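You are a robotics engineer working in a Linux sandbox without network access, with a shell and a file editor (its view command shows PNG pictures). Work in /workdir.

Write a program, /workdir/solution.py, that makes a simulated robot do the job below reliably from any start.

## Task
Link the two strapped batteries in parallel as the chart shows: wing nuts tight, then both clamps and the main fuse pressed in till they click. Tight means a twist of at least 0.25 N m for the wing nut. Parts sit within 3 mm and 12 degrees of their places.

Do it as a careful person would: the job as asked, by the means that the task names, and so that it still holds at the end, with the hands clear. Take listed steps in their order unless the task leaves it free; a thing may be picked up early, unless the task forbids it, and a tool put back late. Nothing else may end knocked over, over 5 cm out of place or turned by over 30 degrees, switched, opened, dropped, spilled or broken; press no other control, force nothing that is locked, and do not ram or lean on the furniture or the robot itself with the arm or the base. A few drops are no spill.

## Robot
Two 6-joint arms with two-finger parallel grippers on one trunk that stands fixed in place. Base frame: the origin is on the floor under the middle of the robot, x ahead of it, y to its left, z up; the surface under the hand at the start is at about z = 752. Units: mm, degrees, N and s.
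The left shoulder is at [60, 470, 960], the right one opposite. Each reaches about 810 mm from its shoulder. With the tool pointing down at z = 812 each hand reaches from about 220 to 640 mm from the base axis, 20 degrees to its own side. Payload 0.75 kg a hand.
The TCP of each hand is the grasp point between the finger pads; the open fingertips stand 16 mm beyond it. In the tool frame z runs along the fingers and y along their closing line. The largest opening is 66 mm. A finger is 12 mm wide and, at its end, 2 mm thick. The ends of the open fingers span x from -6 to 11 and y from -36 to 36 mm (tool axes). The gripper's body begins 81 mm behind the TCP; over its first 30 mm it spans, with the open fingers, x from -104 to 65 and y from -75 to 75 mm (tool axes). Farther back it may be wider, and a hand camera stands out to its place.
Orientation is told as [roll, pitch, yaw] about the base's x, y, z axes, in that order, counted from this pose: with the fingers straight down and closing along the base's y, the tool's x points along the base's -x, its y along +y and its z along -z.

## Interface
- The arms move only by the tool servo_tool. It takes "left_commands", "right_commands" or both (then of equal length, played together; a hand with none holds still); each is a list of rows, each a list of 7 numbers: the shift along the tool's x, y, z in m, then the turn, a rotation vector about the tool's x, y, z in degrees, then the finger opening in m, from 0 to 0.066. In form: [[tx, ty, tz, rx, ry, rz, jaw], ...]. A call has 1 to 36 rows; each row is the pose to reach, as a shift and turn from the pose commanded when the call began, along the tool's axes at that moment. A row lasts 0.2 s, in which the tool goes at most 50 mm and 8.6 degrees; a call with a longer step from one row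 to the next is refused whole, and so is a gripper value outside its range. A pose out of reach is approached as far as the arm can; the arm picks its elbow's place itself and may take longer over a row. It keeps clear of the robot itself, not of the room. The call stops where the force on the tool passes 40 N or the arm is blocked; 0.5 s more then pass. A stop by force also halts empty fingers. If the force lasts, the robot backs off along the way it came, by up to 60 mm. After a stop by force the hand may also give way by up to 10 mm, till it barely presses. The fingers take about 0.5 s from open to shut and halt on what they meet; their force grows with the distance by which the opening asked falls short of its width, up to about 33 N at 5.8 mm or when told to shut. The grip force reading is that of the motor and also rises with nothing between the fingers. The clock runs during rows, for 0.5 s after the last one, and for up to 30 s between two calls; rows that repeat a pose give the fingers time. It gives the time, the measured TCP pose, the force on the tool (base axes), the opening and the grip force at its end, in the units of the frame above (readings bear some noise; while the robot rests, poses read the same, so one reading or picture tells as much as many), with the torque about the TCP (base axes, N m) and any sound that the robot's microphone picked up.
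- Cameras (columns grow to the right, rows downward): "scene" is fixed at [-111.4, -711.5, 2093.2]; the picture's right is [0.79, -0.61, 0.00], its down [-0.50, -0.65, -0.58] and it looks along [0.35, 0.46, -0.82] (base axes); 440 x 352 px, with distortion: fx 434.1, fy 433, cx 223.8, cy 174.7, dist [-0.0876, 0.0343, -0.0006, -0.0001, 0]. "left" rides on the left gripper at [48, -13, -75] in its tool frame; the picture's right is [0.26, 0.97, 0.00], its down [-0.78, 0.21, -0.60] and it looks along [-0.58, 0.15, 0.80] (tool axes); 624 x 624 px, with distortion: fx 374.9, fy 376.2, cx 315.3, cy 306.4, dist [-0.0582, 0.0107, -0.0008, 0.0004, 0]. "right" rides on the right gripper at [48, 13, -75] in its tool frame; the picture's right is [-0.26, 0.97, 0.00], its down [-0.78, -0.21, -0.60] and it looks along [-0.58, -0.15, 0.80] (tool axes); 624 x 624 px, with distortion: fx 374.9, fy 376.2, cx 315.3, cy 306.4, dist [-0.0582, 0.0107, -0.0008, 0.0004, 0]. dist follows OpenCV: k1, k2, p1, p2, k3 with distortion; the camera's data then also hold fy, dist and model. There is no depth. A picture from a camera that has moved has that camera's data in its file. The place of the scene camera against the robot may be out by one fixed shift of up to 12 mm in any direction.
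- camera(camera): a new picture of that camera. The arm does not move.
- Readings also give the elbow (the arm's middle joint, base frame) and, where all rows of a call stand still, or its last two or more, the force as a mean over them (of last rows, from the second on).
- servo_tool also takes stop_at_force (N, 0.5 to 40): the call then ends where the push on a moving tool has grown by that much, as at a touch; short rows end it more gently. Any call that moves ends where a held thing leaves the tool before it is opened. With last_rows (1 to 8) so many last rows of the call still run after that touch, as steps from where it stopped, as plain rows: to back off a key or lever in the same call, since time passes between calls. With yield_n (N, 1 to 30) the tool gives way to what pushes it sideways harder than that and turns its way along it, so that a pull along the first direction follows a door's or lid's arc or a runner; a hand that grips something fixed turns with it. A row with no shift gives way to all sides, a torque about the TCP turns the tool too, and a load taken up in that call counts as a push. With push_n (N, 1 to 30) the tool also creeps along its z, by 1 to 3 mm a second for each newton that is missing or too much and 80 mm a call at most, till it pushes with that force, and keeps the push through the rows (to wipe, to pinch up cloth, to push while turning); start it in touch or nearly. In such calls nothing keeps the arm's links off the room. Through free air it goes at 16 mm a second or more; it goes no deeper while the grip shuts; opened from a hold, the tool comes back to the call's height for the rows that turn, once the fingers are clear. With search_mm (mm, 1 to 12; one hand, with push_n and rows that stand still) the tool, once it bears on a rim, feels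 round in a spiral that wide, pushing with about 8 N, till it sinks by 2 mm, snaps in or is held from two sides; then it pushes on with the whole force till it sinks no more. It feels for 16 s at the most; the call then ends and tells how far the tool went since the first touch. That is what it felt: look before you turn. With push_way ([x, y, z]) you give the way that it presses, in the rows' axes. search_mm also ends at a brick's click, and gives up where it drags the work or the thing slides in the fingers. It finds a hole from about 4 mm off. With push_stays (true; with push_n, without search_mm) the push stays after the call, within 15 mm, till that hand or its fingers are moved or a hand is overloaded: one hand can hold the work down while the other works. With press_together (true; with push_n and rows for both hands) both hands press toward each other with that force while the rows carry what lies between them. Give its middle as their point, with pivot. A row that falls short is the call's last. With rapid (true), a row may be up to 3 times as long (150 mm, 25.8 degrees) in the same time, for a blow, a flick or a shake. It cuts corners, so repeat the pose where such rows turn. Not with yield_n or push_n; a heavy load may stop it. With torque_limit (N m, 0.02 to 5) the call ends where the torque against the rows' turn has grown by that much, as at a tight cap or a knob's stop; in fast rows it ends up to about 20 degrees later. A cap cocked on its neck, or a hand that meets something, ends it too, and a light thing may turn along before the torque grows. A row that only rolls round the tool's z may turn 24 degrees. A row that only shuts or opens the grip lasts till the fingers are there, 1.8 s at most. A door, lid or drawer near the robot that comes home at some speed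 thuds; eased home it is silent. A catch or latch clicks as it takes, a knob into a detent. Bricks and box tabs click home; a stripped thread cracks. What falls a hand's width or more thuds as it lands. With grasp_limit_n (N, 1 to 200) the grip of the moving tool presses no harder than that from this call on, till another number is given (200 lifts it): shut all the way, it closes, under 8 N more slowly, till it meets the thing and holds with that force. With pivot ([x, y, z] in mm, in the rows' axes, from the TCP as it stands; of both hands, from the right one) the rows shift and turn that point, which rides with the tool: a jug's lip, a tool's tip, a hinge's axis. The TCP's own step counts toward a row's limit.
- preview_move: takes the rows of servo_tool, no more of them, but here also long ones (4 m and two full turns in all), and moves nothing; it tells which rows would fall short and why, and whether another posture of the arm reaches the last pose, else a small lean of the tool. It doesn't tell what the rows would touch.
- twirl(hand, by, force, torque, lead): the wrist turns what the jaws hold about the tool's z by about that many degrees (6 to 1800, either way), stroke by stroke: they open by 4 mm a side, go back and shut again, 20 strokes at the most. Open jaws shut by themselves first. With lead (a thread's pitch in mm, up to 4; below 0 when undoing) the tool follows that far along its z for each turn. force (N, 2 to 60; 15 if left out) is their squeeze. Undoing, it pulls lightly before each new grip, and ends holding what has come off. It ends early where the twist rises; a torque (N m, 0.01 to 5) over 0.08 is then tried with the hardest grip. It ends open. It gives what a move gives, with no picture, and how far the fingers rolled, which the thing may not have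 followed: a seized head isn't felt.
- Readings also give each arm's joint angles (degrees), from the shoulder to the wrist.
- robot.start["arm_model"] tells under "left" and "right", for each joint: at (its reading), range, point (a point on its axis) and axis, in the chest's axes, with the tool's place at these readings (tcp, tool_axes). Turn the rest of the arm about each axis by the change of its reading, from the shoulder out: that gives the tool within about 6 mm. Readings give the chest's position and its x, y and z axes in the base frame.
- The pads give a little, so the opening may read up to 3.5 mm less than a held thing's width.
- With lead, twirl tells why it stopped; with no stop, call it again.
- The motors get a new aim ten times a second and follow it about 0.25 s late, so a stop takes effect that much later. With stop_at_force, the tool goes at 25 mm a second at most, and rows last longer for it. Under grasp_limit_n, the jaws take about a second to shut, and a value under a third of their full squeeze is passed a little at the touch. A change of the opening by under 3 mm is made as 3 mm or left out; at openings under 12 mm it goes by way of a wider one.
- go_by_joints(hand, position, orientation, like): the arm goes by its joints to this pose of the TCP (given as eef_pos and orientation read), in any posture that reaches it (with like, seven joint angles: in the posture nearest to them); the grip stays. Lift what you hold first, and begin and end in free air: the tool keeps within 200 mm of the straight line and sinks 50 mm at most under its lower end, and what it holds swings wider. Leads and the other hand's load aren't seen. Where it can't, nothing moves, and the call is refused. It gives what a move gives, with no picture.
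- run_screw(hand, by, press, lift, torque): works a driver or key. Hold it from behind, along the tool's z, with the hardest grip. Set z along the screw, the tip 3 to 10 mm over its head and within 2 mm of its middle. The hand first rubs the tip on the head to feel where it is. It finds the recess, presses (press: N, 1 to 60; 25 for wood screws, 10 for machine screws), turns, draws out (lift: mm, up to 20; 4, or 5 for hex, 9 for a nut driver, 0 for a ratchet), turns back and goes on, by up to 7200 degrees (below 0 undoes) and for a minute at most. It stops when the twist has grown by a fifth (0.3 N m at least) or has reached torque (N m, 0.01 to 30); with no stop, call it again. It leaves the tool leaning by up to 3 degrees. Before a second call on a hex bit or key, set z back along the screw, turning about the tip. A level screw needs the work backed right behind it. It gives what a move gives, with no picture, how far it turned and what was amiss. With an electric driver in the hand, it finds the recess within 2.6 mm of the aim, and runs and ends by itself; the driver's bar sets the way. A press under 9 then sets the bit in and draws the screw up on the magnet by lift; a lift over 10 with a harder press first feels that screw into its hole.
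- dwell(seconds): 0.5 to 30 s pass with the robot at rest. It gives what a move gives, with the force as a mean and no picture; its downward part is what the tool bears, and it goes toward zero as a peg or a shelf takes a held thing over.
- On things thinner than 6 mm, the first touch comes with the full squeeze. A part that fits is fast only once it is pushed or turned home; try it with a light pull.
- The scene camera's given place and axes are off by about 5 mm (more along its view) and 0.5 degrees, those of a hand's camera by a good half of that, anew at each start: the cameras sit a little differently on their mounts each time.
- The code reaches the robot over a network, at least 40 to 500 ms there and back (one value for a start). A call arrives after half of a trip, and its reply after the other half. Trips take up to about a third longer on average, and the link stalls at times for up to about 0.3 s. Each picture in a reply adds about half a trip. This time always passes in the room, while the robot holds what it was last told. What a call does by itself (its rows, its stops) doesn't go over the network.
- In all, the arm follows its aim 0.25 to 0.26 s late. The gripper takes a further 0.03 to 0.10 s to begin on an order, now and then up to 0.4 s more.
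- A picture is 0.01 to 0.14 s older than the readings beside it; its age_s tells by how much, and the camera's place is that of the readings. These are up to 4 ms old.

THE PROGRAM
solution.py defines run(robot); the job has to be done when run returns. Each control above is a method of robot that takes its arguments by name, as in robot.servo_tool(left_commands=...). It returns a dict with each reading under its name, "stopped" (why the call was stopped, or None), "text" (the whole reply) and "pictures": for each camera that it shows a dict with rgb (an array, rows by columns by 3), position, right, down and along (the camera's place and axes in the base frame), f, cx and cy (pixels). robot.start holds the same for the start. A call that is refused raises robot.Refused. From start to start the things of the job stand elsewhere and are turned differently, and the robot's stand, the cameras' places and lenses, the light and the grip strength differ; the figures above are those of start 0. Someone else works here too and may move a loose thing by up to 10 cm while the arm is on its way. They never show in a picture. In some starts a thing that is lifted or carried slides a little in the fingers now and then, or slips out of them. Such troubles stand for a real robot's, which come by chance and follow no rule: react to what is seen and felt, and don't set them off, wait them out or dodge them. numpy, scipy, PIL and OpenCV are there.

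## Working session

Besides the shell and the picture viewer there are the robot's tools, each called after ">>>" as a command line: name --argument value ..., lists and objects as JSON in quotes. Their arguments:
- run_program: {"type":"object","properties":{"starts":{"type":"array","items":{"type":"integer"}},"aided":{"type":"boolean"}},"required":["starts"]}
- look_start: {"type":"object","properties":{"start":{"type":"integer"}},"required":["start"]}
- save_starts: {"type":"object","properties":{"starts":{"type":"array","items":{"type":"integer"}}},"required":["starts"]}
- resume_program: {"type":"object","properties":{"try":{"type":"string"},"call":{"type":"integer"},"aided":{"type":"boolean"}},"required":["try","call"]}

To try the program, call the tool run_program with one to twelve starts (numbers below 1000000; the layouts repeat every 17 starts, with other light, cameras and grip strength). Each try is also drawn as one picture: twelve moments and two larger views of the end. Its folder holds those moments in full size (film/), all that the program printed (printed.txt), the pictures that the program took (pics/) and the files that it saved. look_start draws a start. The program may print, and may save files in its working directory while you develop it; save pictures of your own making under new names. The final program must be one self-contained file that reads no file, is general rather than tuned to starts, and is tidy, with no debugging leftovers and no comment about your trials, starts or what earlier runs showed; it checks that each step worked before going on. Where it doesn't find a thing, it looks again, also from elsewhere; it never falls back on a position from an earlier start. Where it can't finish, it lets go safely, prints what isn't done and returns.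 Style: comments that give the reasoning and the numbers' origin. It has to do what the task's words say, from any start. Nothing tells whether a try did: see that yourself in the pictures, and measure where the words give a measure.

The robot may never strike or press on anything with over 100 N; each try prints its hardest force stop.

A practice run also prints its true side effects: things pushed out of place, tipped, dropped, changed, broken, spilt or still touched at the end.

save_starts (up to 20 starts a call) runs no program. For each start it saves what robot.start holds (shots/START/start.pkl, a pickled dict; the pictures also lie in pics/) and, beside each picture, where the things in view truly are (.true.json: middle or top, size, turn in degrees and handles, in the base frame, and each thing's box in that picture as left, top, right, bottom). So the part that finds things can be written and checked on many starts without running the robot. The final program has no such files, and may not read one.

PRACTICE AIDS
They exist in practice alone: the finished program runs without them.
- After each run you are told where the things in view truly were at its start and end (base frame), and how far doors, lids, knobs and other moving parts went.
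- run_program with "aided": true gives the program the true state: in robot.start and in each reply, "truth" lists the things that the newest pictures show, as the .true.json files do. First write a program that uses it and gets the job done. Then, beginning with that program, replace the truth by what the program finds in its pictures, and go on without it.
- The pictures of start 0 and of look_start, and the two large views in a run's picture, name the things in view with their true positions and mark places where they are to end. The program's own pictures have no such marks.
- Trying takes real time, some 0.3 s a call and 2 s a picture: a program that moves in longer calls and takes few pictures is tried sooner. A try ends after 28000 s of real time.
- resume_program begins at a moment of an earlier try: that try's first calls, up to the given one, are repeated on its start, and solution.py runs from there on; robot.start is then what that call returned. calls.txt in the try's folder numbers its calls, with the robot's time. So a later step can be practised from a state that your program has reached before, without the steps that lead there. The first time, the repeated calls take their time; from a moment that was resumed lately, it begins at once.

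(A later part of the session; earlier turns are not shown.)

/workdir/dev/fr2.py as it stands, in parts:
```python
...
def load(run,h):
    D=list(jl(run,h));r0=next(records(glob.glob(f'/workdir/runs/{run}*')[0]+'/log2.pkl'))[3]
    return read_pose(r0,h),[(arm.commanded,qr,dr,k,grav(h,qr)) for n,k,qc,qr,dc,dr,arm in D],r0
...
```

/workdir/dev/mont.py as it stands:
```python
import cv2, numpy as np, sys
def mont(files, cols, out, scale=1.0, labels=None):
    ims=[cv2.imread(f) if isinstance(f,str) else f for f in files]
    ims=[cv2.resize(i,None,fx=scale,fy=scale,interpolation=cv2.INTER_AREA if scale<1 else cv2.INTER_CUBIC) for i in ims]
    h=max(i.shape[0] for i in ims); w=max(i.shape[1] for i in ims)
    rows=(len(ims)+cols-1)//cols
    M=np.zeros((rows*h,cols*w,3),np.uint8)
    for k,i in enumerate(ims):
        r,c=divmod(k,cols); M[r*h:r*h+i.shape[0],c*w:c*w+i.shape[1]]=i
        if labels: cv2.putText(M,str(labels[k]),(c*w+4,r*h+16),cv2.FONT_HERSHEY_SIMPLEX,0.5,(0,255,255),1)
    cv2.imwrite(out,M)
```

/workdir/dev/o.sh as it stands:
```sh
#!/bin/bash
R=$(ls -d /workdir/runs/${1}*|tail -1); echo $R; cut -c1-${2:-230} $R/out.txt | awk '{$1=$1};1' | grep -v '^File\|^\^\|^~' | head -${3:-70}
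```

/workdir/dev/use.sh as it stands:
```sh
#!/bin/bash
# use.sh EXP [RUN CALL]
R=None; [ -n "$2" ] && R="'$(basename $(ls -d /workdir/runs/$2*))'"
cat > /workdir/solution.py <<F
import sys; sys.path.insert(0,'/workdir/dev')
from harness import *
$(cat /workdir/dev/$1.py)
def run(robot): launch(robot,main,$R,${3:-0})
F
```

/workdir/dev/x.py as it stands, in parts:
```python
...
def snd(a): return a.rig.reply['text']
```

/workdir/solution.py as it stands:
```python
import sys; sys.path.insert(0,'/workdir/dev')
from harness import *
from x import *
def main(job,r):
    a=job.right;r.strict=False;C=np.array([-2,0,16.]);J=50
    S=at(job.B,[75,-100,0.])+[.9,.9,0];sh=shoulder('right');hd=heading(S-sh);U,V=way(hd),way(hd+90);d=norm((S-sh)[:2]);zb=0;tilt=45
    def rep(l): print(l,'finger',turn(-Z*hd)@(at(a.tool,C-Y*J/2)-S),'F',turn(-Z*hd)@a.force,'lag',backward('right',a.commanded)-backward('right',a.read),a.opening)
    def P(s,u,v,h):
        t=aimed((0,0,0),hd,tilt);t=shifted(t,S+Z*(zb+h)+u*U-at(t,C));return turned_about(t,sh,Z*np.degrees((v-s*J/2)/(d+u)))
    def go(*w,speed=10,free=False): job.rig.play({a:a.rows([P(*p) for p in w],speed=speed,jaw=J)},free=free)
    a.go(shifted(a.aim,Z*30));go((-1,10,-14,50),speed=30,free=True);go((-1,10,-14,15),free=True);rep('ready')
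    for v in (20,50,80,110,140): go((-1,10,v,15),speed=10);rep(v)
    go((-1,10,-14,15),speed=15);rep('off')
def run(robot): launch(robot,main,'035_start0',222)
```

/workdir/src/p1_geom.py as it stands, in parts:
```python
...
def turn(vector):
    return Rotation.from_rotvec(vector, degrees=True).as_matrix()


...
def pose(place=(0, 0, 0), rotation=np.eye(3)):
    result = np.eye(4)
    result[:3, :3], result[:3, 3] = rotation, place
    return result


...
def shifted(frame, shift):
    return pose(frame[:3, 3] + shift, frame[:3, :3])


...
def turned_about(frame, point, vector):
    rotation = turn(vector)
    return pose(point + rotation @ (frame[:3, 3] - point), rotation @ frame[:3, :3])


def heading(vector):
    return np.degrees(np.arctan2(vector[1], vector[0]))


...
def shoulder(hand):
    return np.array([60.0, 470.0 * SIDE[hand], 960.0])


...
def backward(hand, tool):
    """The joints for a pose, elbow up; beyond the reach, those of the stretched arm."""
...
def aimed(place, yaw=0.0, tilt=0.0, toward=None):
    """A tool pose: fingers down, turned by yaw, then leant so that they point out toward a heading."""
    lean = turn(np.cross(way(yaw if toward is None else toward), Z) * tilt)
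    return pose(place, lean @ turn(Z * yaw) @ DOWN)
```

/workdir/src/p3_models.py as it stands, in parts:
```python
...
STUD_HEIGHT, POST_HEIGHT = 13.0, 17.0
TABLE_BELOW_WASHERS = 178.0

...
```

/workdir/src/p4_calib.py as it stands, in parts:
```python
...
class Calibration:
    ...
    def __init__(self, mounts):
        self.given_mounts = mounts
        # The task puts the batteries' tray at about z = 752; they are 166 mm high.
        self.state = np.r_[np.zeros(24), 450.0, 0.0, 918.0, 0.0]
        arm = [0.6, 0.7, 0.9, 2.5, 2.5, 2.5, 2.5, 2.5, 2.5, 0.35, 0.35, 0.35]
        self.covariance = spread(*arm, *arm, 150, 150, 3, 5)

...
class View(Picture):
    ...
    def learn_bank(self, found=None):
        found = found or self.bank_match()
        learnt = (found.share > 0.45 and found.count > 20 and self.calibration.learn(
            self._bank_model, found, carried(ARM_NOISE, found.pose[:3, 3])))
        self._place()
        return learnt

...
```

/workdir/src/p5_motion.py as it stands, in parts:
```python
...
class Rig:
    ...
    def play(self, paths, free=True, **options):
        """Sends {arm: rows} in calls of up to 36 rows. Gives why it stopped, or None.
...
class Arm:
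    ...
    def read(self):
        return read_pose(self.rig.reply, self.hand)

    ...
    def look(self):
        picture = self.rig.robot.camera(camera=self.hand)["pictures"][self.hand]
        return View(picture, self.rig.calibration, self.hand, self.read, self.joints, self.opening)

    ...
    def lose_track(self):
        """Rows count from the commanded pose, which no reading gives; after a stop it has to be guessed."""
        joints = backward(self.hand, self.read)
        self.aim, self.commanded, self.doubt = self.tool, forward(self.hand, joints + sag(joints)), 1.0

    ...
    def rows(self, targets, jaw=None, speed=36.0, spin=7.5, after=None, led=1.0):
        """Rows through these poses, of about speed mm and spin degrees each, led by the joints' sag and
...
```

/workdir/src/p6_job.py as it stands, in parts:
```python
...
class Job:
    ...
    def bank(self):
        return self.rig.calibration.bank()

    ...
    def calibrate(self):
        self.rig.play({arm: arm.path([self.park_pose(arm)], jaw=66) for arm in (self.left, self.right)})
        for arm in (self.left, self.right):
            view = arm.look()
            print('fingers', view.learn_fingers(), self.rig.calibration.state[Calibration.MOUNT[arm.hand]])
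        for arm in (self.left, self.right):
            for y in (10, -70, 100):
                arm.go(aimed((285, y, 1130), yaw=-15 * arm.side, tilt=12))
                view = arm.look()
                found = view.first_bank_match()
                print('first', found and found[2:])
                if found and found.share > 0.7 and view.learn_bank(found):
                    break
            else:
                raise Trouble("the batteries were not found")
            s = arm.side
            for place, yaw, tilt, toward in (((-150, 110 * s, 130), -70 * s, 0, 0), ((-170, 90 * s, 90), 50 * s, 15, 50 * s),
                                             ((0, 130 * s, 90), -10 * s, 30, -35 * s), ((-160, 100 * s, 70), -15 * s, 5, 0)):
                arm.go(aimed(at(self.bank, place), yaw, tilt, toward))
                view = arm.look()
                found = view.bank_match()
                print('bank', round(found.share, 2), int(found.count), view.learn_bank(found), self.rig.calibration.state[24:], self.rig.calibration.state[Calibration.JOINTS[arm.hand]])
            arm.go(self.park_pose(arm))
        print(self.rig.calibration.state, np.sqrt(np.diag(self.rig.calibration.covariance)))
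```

```bash
cd /workdir
cat > dev/e22.py <<'E'
from x import *
def main(job,r):
    a=job.right;r.strict=False;C=np.array([-2,0,16.]);J=50
    S=at(job.B,[75,-100,0.])+[.9,.9,0];sh=shoulder('right');hd=heading(S-sh);U,V=way(hd),way(hd+90);d=norm((S-sh)[:2]);zb=0;tilt=45
    def rep(l): print(l,'finger',turn(-Z*hd)@(at(a.tool,C-Y*J/2)-S),'F',turn(-Z*hd)@a.force,'lag',backward('right',a.commanded)-backward('right',a.read),a.opening)
    def P(s,u,v,h):
        t=aimed((0,0,0),hd,tilt);t=shifted(t,S+Z*(zb+h)+u*U-at(t,C));return turned_about(t,sh,Z*np.degrees((v-s*J/2)/(d+u)))
    def go(*w,speed=10,free=False): job.rig.play({a:a.rows([P(*p) for p in w],speed=speed,jaw=J)},free=free)
    go((-1,10,0,15));rep(0)
    job.rig.play({a:[Row(a.aim,a.commanded,J)]*25},free=False,push_n=24,push_way=[0,1,0]);rep('push');print(snd(a))
    job.rig.play({a:[Row(a.aim,a.commanded,J)]*2},free=False);rep('after')
    a.lose_track();go((-1,10,-14,15),free=True);rep('off')
    go((-1,10,40,15));rep(40)
    job.rig.play({a:[Row(a.aim,a.commanded,J)]*25},free=False,push_n=24,push_way=[0,1,0]);rep('push')
    job.rig.play({a:[Row(a.aim,a.commanded,J)]*2},free=False);rep('after')
E
dev/use.sh e22 036 225
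```

```text
(no output)
```

>>> resume_program --try "036_start0" --call 225 --aided true

```text
start 0: the program ran to its end; ended at 244 s after 7 calls; force stops 0; side effects: none; picture: runs/037_start0/film.png
truly, at the start (base frame, mm): red ring lug middle [266.0, -259.0, 746.0], turned -95.0 degrees; red ring lug middle [331.0, -409.0, 746.0], turned 141.0 degrees; black ring lug middle [315.0, 541.0, 746.0], turned -69.0 degrees; black ring lug middle [296.0, 379.0, 746.0], turned 55.0 degrees; wing nut middle [365.0, -215.0, 751.0], turned -33.0 degrees; wing nut middle [363.0, -319.0, 751.0], turned 14.0 degrees; red push-on clamp middle [630.0, -429.0, 752.0], turned 174.0 degrees; wing nut middle [411.0, 356.0, 751.0], turned -22.0 degrees; wing nut middle [363.0, 401.0, 751.0], turned 5.0 degrees; black push-on clamp middle [607.0, 566.0, 752.0], turned 5.0 degrees; main fuse middle [583.0, 501.0, 759.0], turned -3.0 degrees; red link middle [275.0, -344.0, 745.0]
truly, at the end (base frame, mm): red ring lug middle [302.0, 151.0, 929.0], turned -127.0 degrees; red ring lug middle [277.0, -11.0, 929.0], turned 109.0 degrees; black ring lug middle [315.0, 541.0, 746.0], turned -69.0 degrees; black ring lug middle [296.0, 379.0, 746.0], turned 55.0 degrees; wing nut middle [365.0, -215.0, 751.0], turned -33.0 degrees; wing nut middle [555.0, -30.0, 937.0], turned -29.0 degrees; red push-on clamp middle [630.0, -429.0, 752.0], turned 174.0 degrees; wing nut middle [411.0, 356.0, 751.0], turned -22.0 degrees; wing nut middle [363.0, 401.0, 751.0], turned 5.0 degrees; black push-on clamp middle [607.0, 566.0, 752.0], turned 5.0 degrees; main fuse middle [583.0, 501.0, 759.0], turned -3.0 degrees; red link middle [264.0, 74.0, 925.0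]; battery chart middle [789.0, 70.0, 1003.0], turned -90.0 degrees; black link middle [331.0, 457.0, 745.0]; black feed middle [497.0, 467.0, 745.0]; red feed middle [491.0, -332.0, 745.0]
```

```bash
cd /workdir; dev/o.sh
```

```text
/workdir/runs/037_start0
[226 t234] 0 finger [10.07 -7.38 15.89] F [-0.24 -3.32 1.2 ] lag [ 0.93 -0.63 -0.73 0.24 -0.76 0.04] 50.5
[227 t234] < servo_tool stopped in row 15 (right hand): the arm was blocked (hand on something outside); the commanded pose is now the measured one
[227 t237] push finger [10.4 -9.07 16.02] F [ 3.67 -0.31 1.1 ] lag [ 0. -1.44 -0.77 -0.1 -0.56 0. ] 49.8
[227 t237] time: 237.2
left_eef_pos: [326.5, 425.9, 1068.1]
left_orientation: [-4.0, -0.7, -1.5]
left_contact_force: [0.6, 0.9, -0.6]
left_mean force: [-0.01, -0.23, 0.0]
left_ft_torque: [-0.01, 0.01, -0.04]
left_gripper_width: 65.9
left_grasp_force: 0.0
left_joint angles: [6.6, -17.6, 0.0, 106.9, 3.9, 89.6, 5.0]
left_elbow: [25.9, 473.9, 1264.0]
right_eef_pos: [484.3, -21.0, 946.5]
right_orientation: [-3.9, -45.1, 44.5]
right_contact_force: [2.8, 2.4, 1.1]
right_mean force: [7.31, -5.92, 0.44]
right_ft_torque: [-0.09, 0.04, -0.06]
right_gripper_width: 49.8
right_grasp_force: 0.7
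right_joint angles: [48.9, 29.0, 0.0, 81.8, -16.7, 25.5, 18.3]
right_elbow: [190.0, -320.9, 1193.9]
right joints allow a turn about the tool's z of: [160.0, -190.0]
chest position: [0.0, -0.0, 959.9]
chest axes: [[1.0, 0.0, 0.0], [0.0, 1.0, 0.0], [0.0, 0.0, 1.0]]
stops so far: 1
stopped in row 15 (right hand): the arm was blocked (hand on something outside); the commanded pose is now the measured one
[228 t238] after finger [10.35 -9.08 16.01] F [ 3.32 -0.38 0.4 ] lag [-0.03 -1.45 -0.75 0.1 -0.6 -0.27] 49.8
[229 t239] off finger [ 10.56 -12.85 12.89] F [ 6.72 0.73 -1.5 ] lag [-0.15 -2.1 -0.44 0.12 -0.69 -0.3 ] 49.6
[230 t241] 40 finger [10.37 -7.74 15.57] F [ -3.33 -10.02 -0.5 ] lag [ 4.65 -0.68 -1.15 0. -0.61 0.38] 49.6
[231 t241] < servo_tool stopped in row 8 (right hand): the arm was blocked (hand on something outside); the commanded pose is now the measured one
[231 t243] push finger [10.2 -8.15 15.92] F [ 2.97 -0.59 0.5 ] lag [ 0. -1.44 -0.77 -0.04 -0.59 0. ] 49.8
[232 t244] after finger [10.26 -8.25 15.92] F [ 3.04 -0.24 0.9 ] lag [ 0.01 -1.45 -0.75 -0.06 -0.6 0.02] 49.8
[232 t244] real 24
```

```bash
cd /workdir
cat > dev/wrench.py <<'E'
from lib import *
from matplotlib_stub import * if False else None
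E
cat > dev/wrench.py <<'E'
from lib import *
# nut surface samples
wing=np.array(((5.3,11.2),(12,22.9),(18.9,22.9),(18.65,11.55),(7,1.3)),np.float32)
g=np.array([(x,z) for x in np.arange(5,19,.25) for z in np.arange(1,23,.35)]);g=g[[cv2.pointPolygonTest(wing,(float(x),float(z)),False)>=0 for x,z in g]]
g=np.r_[g,np.concatenate([np.linspace(wing[i],wing[(i+1)%5],40) for i in range(5)])]
W=np.concatenate([np.c_[e*g[:,0],np.full(len(g),y),g[:,1]] for e in(1,-1) for y in(1.9,-1.9)])
H=np.array([(8.5*np.cos(t),8.5*np.sin(t),z) for t in np.arange(0,6.28,.05) for z in np.arange(0,11.3,.7)])
def width(tool,a,lean=.05):
    P=at(inv(tool),np.r_[W@turn(-Z*a).T,H]);dz=16-P[:,2]
    ok=(dz>0)&(P[:,0]>-2-.37*dz)&(P[:,0]<10+.165*dz)
    if not ok.any(): return 0,0
    l,r=(P[ok,1]-lean*dz[ok]).max(),(-P[ok,1]-lean*dz[ok]).max();return l+r,(l-r)/2
def tool(tilt,roll,u,h):
    t=aimed((0,0,0),0,tilt)@pose(rotation=turn(Z*roll));return shifted(t,np.array([u,0,h])-at(t,[3,0,10]))
def low(t,w): return min(at(t,[x,s*(w/2+4),16])[2] for x in(-2,10) for s in(1,-1))
if __name__=='__main__':
  A=np.arange(60,216,6)
  for tilt in(55,):
    for roll in(-40,-20,0,20,40,60):
      print('tilt',tilt,'roll',roll,'trace %.0f'%(90-heading(tool(tilt,roll,0,0)[:3,1])),'   a:',' '.join('%4d'%a for a in A))
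      for u,h in((0,20),(0,16),(4,16),(8,16),(8,19),(-5,16),(-11,16)):
        t=tool(tilt,roll,u,h);w=np.array([width(t,a)[0] for a in np.r_[A-3,A[-1]+3]])
        print('  u%3d h%3d low %4.1f          '%(u,h,low(t,w.max())),' '.join('%4.0f'%x for x in -np.diff(w)/np.radians(6)))
E
cd dev; python3 wrench.py
```

```text
tilt 55 roll -40 trace -26    a:   60   66   72   78   84   90   96  102  108  114  120  126  132  138  144  150  156  162  168  174  180  186  192  198  204  210
  u  0 h 20 low  0.2              1   -1    1    9   17   19   29   26   10   10   10   10   11   11   12   13   11   11   10   10   10   10    9    1   -2 -178
  u  0 h 16 low -3.8              0   -0    1    4   10   14   13   10   12   12   13   13   13   15   16   14   -0   -0   -0   -0   -0  -40  -16  -20  -16  -17
  u  4 h 16 low -3.7              0   -0    1    4    8   13   22   16   12   11   11   12   12   13   14   14   -0   -8  -12  -15  -16  -16  -21  -21  -14  -12
  u  8 h 16 low -3.6              0   -0    1    4   16   18   19   18   18   10   10   11   11   12   12   13  -13  -13  -12  -15  -17  -21  -14  -10  -13  -15
  u  8 h 19 low -0.7              0   -0   17   15   16   15   16   17   95   10  -32    8   10  -18   10    7  -11  -13  -14  -16  -19  -15  -13  -21  -18  -15
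  u -5 h 16 low -3.8            -22    1    2   10   27   19    8    9   11   12   13   14   15   16   16   15   11    3   -0   -0   -0   -0   -0  -11   -9   -8
  u-11 h 16 low -1.1              6   79   -0 -194    8   -7    8    9   11   12   13   14   15   16   16   15   11   11   -1    2    2    2   -5  -11   -9   -8
tilt 55 roll -20 trace -12    a:   60   66   72   78   84   90   96  102  108  114  120  126  132  138  144  150  156  162  168  174  180  186  192  198  204  210
  u  0 h 20 low  4.6             -8   -4   -0    0    0    4    8   18   35   36   28   13   14   15   16   17   18   18   13   12   12   12   10    3  -11 -161
  u  0 h 16 low  0.6             -8   -4   -0    0    0    4    8   11   27   40   26   13   14   15   16   17    5   -0   -0   -0   -0   -0   -0  -10  -27  -30
  u  4 h 16 low  0.7             -8   -4   -0    0    0    4    8   11   15   18   25   37   29   15   16   17    5   -0   -0   -0   -0   -2  -16  -19  -37  -39
  u  8 h 16 low  0.7             -8   -4   -0    0    0    4    8   11   15   18   21   24   27   35   21   17   10   -0   -0   -0   -6  -16  -20  -23  -36  -28
  u  8 h 19 low  3.7             -8   -4   -0    0    0    4    8   11   17   27   25   27   33   34   18   14   14   15   -9  -14  -15  -17  -20  -21  -30  -28
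  u -5 h 16 low  0.6            -58  -17   -0    0    0    7   59   31    8   10   11   13   14   15   16   17   12   -0   -0   -0   -0   -0   -0  -14  -14  -13
  u-11 h 16 low  2.3             -4    3  109   -0 -172    6   -6    6    8   10   11   13   14   15   16   17   18   18   13   12   -3  -13  -16  -15  -14  -13
tilt 55 roll 0 trace 0    a:   60   66   72   78   84   90   96  102  108  114  120  126  132  138  144  150  156  162  168  174  180  186  192  198  204  210
  u  0 h 20 low 10.8            -31  -12   -8   -4   -0   -0    0    4    8   12   31   37   32   29   17   16    8   -0   -0   -0   -0   -0   -0   -0   -8  -16
  u  0 h 16 low  6.8            -30  -12   -8   -4   -0   -0    0    4    8   12   30   37   32   30   16   16    8   -0   -0   -0   -0   -0   -0   -0   -8  -16
  u  4 h 16 low  6.8            -15  -12   -8   -4   -0   -0    0    4    8   12   15   19   26   36   35   30    8   -0   -0   -0   -0   -0   -0   -0   -8  -30
  u  8 h 16 low  6.8            -15  -12   -8   -4   -0   -0    0    4    8   12   15   19   22   26   28   32   28    0   -0   -0   -0   -0   -0   -0  -28  -32
  u  8 h 19 low  9.8            -15  -12   -8   -4   -0   -0    0    4    8   12   15   19   23   26   29   33   36   33    5   -0   -0   -0   -6  -32  -36  -33
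  u -5 h 16 low  6.8            -17  -35  -53  -16   -0   -0    0   16   53   35   17   10   12   13   15   16   11   -0   -0   -0   -0   -0   -0   -0  -10  -16
  u-11 h 16 low  6.8             -8   -6    6   -6  128   -0 -131    6   -6    6    8   10   12   13   14   16   17   17   16   -0   -0   -0  -14  -17  -17  -16
tilt 55 roll 20 trace 12    a:   60   66   72   78   84   90   96  102  108  114  120  126  132  138  144  150  156  162  168  174  180  186  192  198  204  210
  u  0 h 20 low  4.6            -28  -36  -35  -18   -8   -4   -0   -0    0    4    8   26   31   29   29  161   11   -3  -10  -12  -12  -12  -13  -18  -18  -17
  u  0 h 16 low  0.6            -26  -40  -27  -11   -8   -4   -0   -0    0    4    8   11   35   39   30   30   27   10   -0   -0   -0   -0   -0   -0   -5  -17
  u  4 h 16 low  0.7            -25  -18  -15  -11   -8   -4   -0   -0    0    4    8   11   15   19   32   39   37   19   16    2   -0   -0   -0   -0   -5  -17
  u  8 h 16 low  0.7            -21  -18  -15  -11   -8   -4   -0   -0    0    4    8   11   15   18   25   28   36   23   20   16    6   -0   -0   -0  -10  -17
  u  8 h 19 low  3.7            -25  -27  -17  -11   -8   -4   -0   -0    0    4    8   13   18   22   25   28   30   21   20   17   15   14    9  -15  -14  -14
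  u -5 h 16 low  0.6            -11  -10   -8  -31  -59   -7   -0   -0    0   17   58   70    8   10   11   13   14   14   -0   -0   -0   -0   -0   -0  -11  -17
  u-11 h 16 low  2.3            -11  -10   -8   -6    6   -6  170   -0 -111   -3    4    6    8   10   11   13   14   15   16   13    5   -9  -13  -18  -18  -17
tilt 55 roll 40 trace 26    a:   60   66   72   78   84   90   96  102  108  114  120  126  132  138  144  150  156  162  168  174  180  186  192  198  204  210
  u  0 h 20 low  0.2            -10  -10  -10  -26  -29  -19  -17   -9   -1    1   -1   17   22   20   18  178    2   -1   -9  -10  -10  -10  -10  -11  -11  -13
  u  0 h 16 low -3.8            -13  -12  -12  -11  -16  -14  -10   -4   -1    0   -0    3    6   23   22   21   16   20   16   39   -0   -0   -0   -0   -0  -14
  u  4 h 16 low -3.7            -11  -11  -12  -16  -22  -13   -8   -4   -1    0   -0    3    6    9   12   11   14   21   21   16   16   15   12    8   -0  -14
  u  8 h 16 low -3.6            -10  -10  -19  -18  -19  -18  -16   -4   -1    0   -0    3    6    9   12   15   14   10   14   21   17   15   12   13   13  -13
  u  8 h 19 low -0.7             32  -10  -94  -17  -16  -15  -16  -15  -17    0   -0    3    6    9   12   15   18   21   13   15   19   16   14   13   11   -7
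  u -5 h 16 low -3.8            -13  -12  -11   -9   -8  -18  -27  -10   -2   -1   22   21   17  103    7    8    9   10   -0   -0   -0   -0   -0   -2  -11  -15
  u-11 h 16 low -1.1            -13  -12  -11   -9   -8    7   -8  192   -0  -80   -6    5   -5    5    7    8    9   11    8   -2   -2   -2    3  -11  -11  -15
tilt 55 roll 60 trace 45    a:   60   66   72   78   84   90   96  102  108  114  120  126  132  138  144  150  156  162  168  174  180  186  192  198  204  210
  u  0 h 20 low -0.8             77    2  -13    5    4    3 -151   -8   -9  -11    3    3   -9   10    7  165   -4   -5   -6   -6   -7   -8   -8   -8   -9   -9
  u  0 h 16 low -5.7             -9   -8   -8   -8   -8   -9   -9  -10  -11  -13  -11   11  -11   11   10   10    8    6    7    6  123   -8   -8   -8   -9   -9
  u  4 h 16 low -5.7             -8   -8   -8   -8   -7   -8   -8  -10  -11  -11  -14   -4    0   -0    0    2    9   10    8    8   11   16   14   18   16   14
  u  8 h 16 low -5.5             -9   -8   36   -0   -0  -88   -8   -8  -10  -11  -14  -10    0   -0    0    2    3    5    6    7    8   19   16   13   11   13
  u  8 h 19 low -2.6              4   -0   -0   -0   -0   -0   -0   -0 -104   -9  -11  -16  -11    2   -2    2    3    5    8   10    9   10   17   14   12   10
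  u -5 h 16 low -4.3             -9   -9   -9   -8   -9   -9   -9  -11    2    0   -5   12    9  161    1   -1   -4   -5   -6   -6   -7   -8   -8   -8   -9   -9
  u-11 h 16 low -1.2            -10  -10   -9   -9   -9   13   -9  164   -0   -0   -0  -60    0   -4   -5   -2   -2   -2   -2   -3   -2   -2   -2   -2    5    0
```

```bash
cd /workdir
python3 - <<'E'
import sys;sys.path.insert(0,'dev')
from lib import *
for k in range(17):
    T={}
    for f in glob.glob(f'shots/{k}/pics/*.true.json'):
        d=json.load(open(f));d=d if isinstance(d,list) else d.get('things',d)
        for t in d:
            c=t.get('centre') or t.get('middle') or t.get('top')
            T[(t['name'],tuple(np.round(c)))]=t
    s=''
    for nm,sh in(('red ring lug','RL'),('black ring lug','BL'),('wing nut','N'),('red push-on clamp','RC'),('black push-on clamp','BC'),('main fuse','F')):
        s+=' '+sh+' '+' '.join('%d,%d/%d'%(c[0],c[1],t['yaw']) for (n,c),t in sorted(T.items(),key=lambda e:e[0][1][1]) if n==nm)
    print(k,s)
print({n for n,c in T})
E
python3 - <<'E'
import sys;sys.path.insert(0,'/workdir/dev')
import cv2,glob
from mont import mont
F=[glob.glob(f'/workdir/shots/{k}/pics/*scene.png')[0] for k in (1,2,3,4,8,11,15,16)]
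mont([cv2.imread(f) for f in F],4,'/workdir/view/a.png',.9,[f.split('/')[3] for f in F])
E
```

```text
0  RL 331,-409/141 266,-259/-95 BL 296,379/55 315,541/-69 N 363,-319/14 365,-215/-33 411,356/-22 363,401/5 RC 630,-429/174 BC 607,566/5 F 583,501/-3
1  RL 355,-451/135 307,-295/-101 BL 308,354/67 295,517/-57 N 416,-371/12 542,-240/10 437,287/-30 450,444/-19 RC 644,-511/-173 BC  F 636,436/1
2  RL 404,-566/132 364,-407/-104 BL 350,251/71 324,412/-53 N 431,-415/30 289,-345/38 409,189/-13 482,190/-2 RC 634,-577/-180 BC 620,457/-8 F 568,318/-5
3  RL 299,-522/116 303,-359/-119 BL 349,277/60 354,440/-64 N 435,-404/-18 482,-343/18 402,182/-1 317,214/18 RC 674,-619/-176 BC 648,418/3 F 608,357/4
4  RL 357,-417/113 371,-254/-123 BL 354,325/63 352,489/-61 N 472,-232/-17 533,-205/19 462,331/15 433,444/-8 RC 708,-445/-174 BC 702,568/5 F 626,444/3
5  RL 293,-427/125 274,-265/-111 BL 272,341/53 296,502/-71 N 396,-261/7 449,-179/-19 343,395/19 381,432/0 RC 601,-466/-178 BC 583,578/1 F 584,501/-2
6  RL 277,-379/111 298,-217/-125 BL 260,381/43 313,536/-81 N 478,-213/28 377,-204/51 352,398/-22 495,429/25 RC 653,-460/173 BC 585,598/-8 F 575,496/11
7  RL 302,-438/129 271,-277/-107 BL 282,349/71 258,510/-53 N 341,-288/-15 353,-237/-18 340,327/-13 486,455/15 RC 620,-440/178 BC 621,562/1 F 566,501/3
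8  RL 294,-339/108 321,-178/-128 BL 305,437/56 321,599/-68 N 350,-274/39 492,-154/-34 392,384/-20 455,451/27 RC 652,-398/-178 BC 643,611/6 F 626,544/-6
9  RL 269,-413/113 283,-250/-123 BL 260,352/57 273,515/-67 N 346,-251/5 464,-189/-18 371,344/14 419,396/-8 RC 607,-436/-176 BC 597,587/-3 F 560,477/4
10  RL 410,-386/134 366,-228/-102 BL 354,402/75 319,562/-49 N 518,-154/48 310,-131/24 453,360/18 426,440/-4 RC 666,-359/-172 BC 623,625/3 F 553,397/15
11  RL 331,-527/123 316,-365/-113 BL 326,262/39 391,412/-86 N 532,-468/22 436,-362/-28 348,169/45 290,196/-27 RC 676,-544/174 BC 619,450/6 F 608,349/1
12  RL 324,-406/127 298,-245/-109 BL 336,277/66 324,440/-58 N 529,-317/6 490,-239/-19 433,329/26 533,439/-20 RC 677,-481/-175 BC 616,487/-2 F 564,285/5
13  RL 291,-432/116 296,-269/-120 BL 321,322/47 362,480/-77 N 547,-357/3 524,-259/31 466,295/-19 390,362/-6 RC 646,-478/-179 BC 651,551/0 F 656,441/5
14  RL 366,-349/130 332,-189/-106 BL 340,418/72 311,579/-52 N 450,-172/13 389,-151/22 480,425/22 RC 686,-364/174 BC 606,629/-6 F 
15  RL 393,-388/121 384,-225/-115 BL 403,350/81 349,504/-43 N 481,-293/47 491,-220/-6 603,326/10 480,374/47 RC 723,-402/-174 BC  F 654,485/-31
16  RL 284,-503/115 290,-340/-120 BL 294,304/47 337,461/-77 N 295,-418/30 379,-304/-31 428,278/-14 397,334/-5 RC 621,-500/180 BC  F 588,402/28
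{'main fuse', 'wing nut', 'black ring lug', 'red push-on clamp', 'black link', 'red ring lug'}
```

View /workdir/view/a.png

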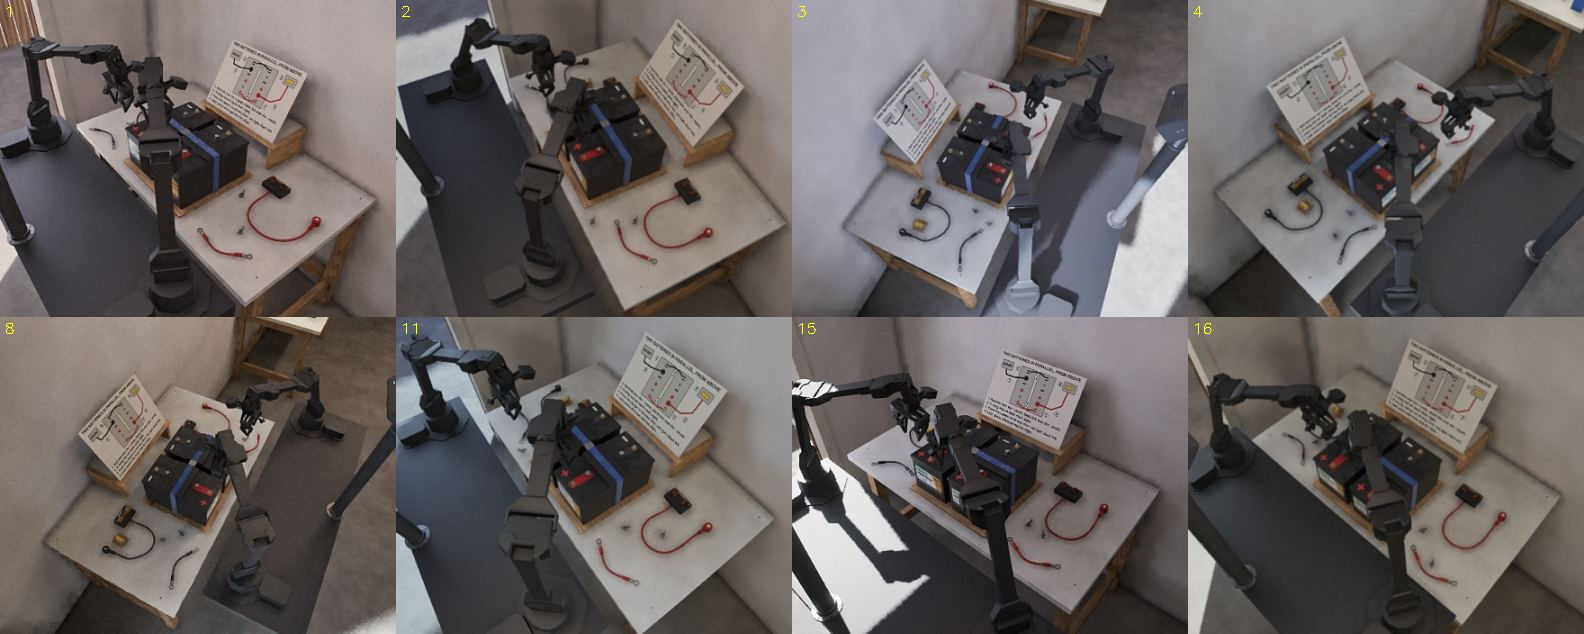

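```bash
cd /workdir; sed -i 's/^TABLE_BELOW_WASHERS = 178.0/TABLE_BELOW_WASHERS = 182.0/' src/p3_models.py
python3 - <<'E'
s=open('/workdir/src/p4_calib.py').read()
s=s.replace("""        # The task puts the batteries' tray at about z = 752; they are 166 mm high.
        self.state = np.r_[np.zeros(24), 450.0, 0.0, 918.0, 0.0]""","""        # The task puts the batteries' tray at about z = 752; their washers are 170 mm higher.
        self.state = np.r_[np.zeros(24), 450.0, 0.0, 922.0, 0.0]""").replace("150, 150, 3, 5)","150, 150, 2, 5)").replace("found.share > 0.45 and found.count > 20","found.share > 0.65 and found.count > 20")
open('/workdir/src/p4_calib.py','w').write(s)
s=open('/workdir/src/p6_job.py').read()
s=s.replace("arm.path(","arm.rows(").replace("aimed((285, y, 1130), yaw=-15 * arm.side, tilt=12)","aimed((285, y + 40 * arm.side, 1115), yaw=-20 * arm.side, tilt=12)").replace("(10, -70, 100)","(15, -70, 100)")
open('/workdir/src/p6_job.py','w').write(s)
E
cat > dev/e23.py <<'E'
from x import *
def main(job,r):
    r.strict=False
    job.calibrate();by=job.bank[1,3]
    for p,tilt in (((340,350,1040),-15),((530,400,1000),0)):
        job.rig.play({a:a.rows([aimed((p[0],by+a.side*p[1],p[2]),0,tilt)]) for a in (job.left,job.right)})
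        job.left.look();job.right.look()
E
dev/use.sh e23
```

```text
(no output)
```

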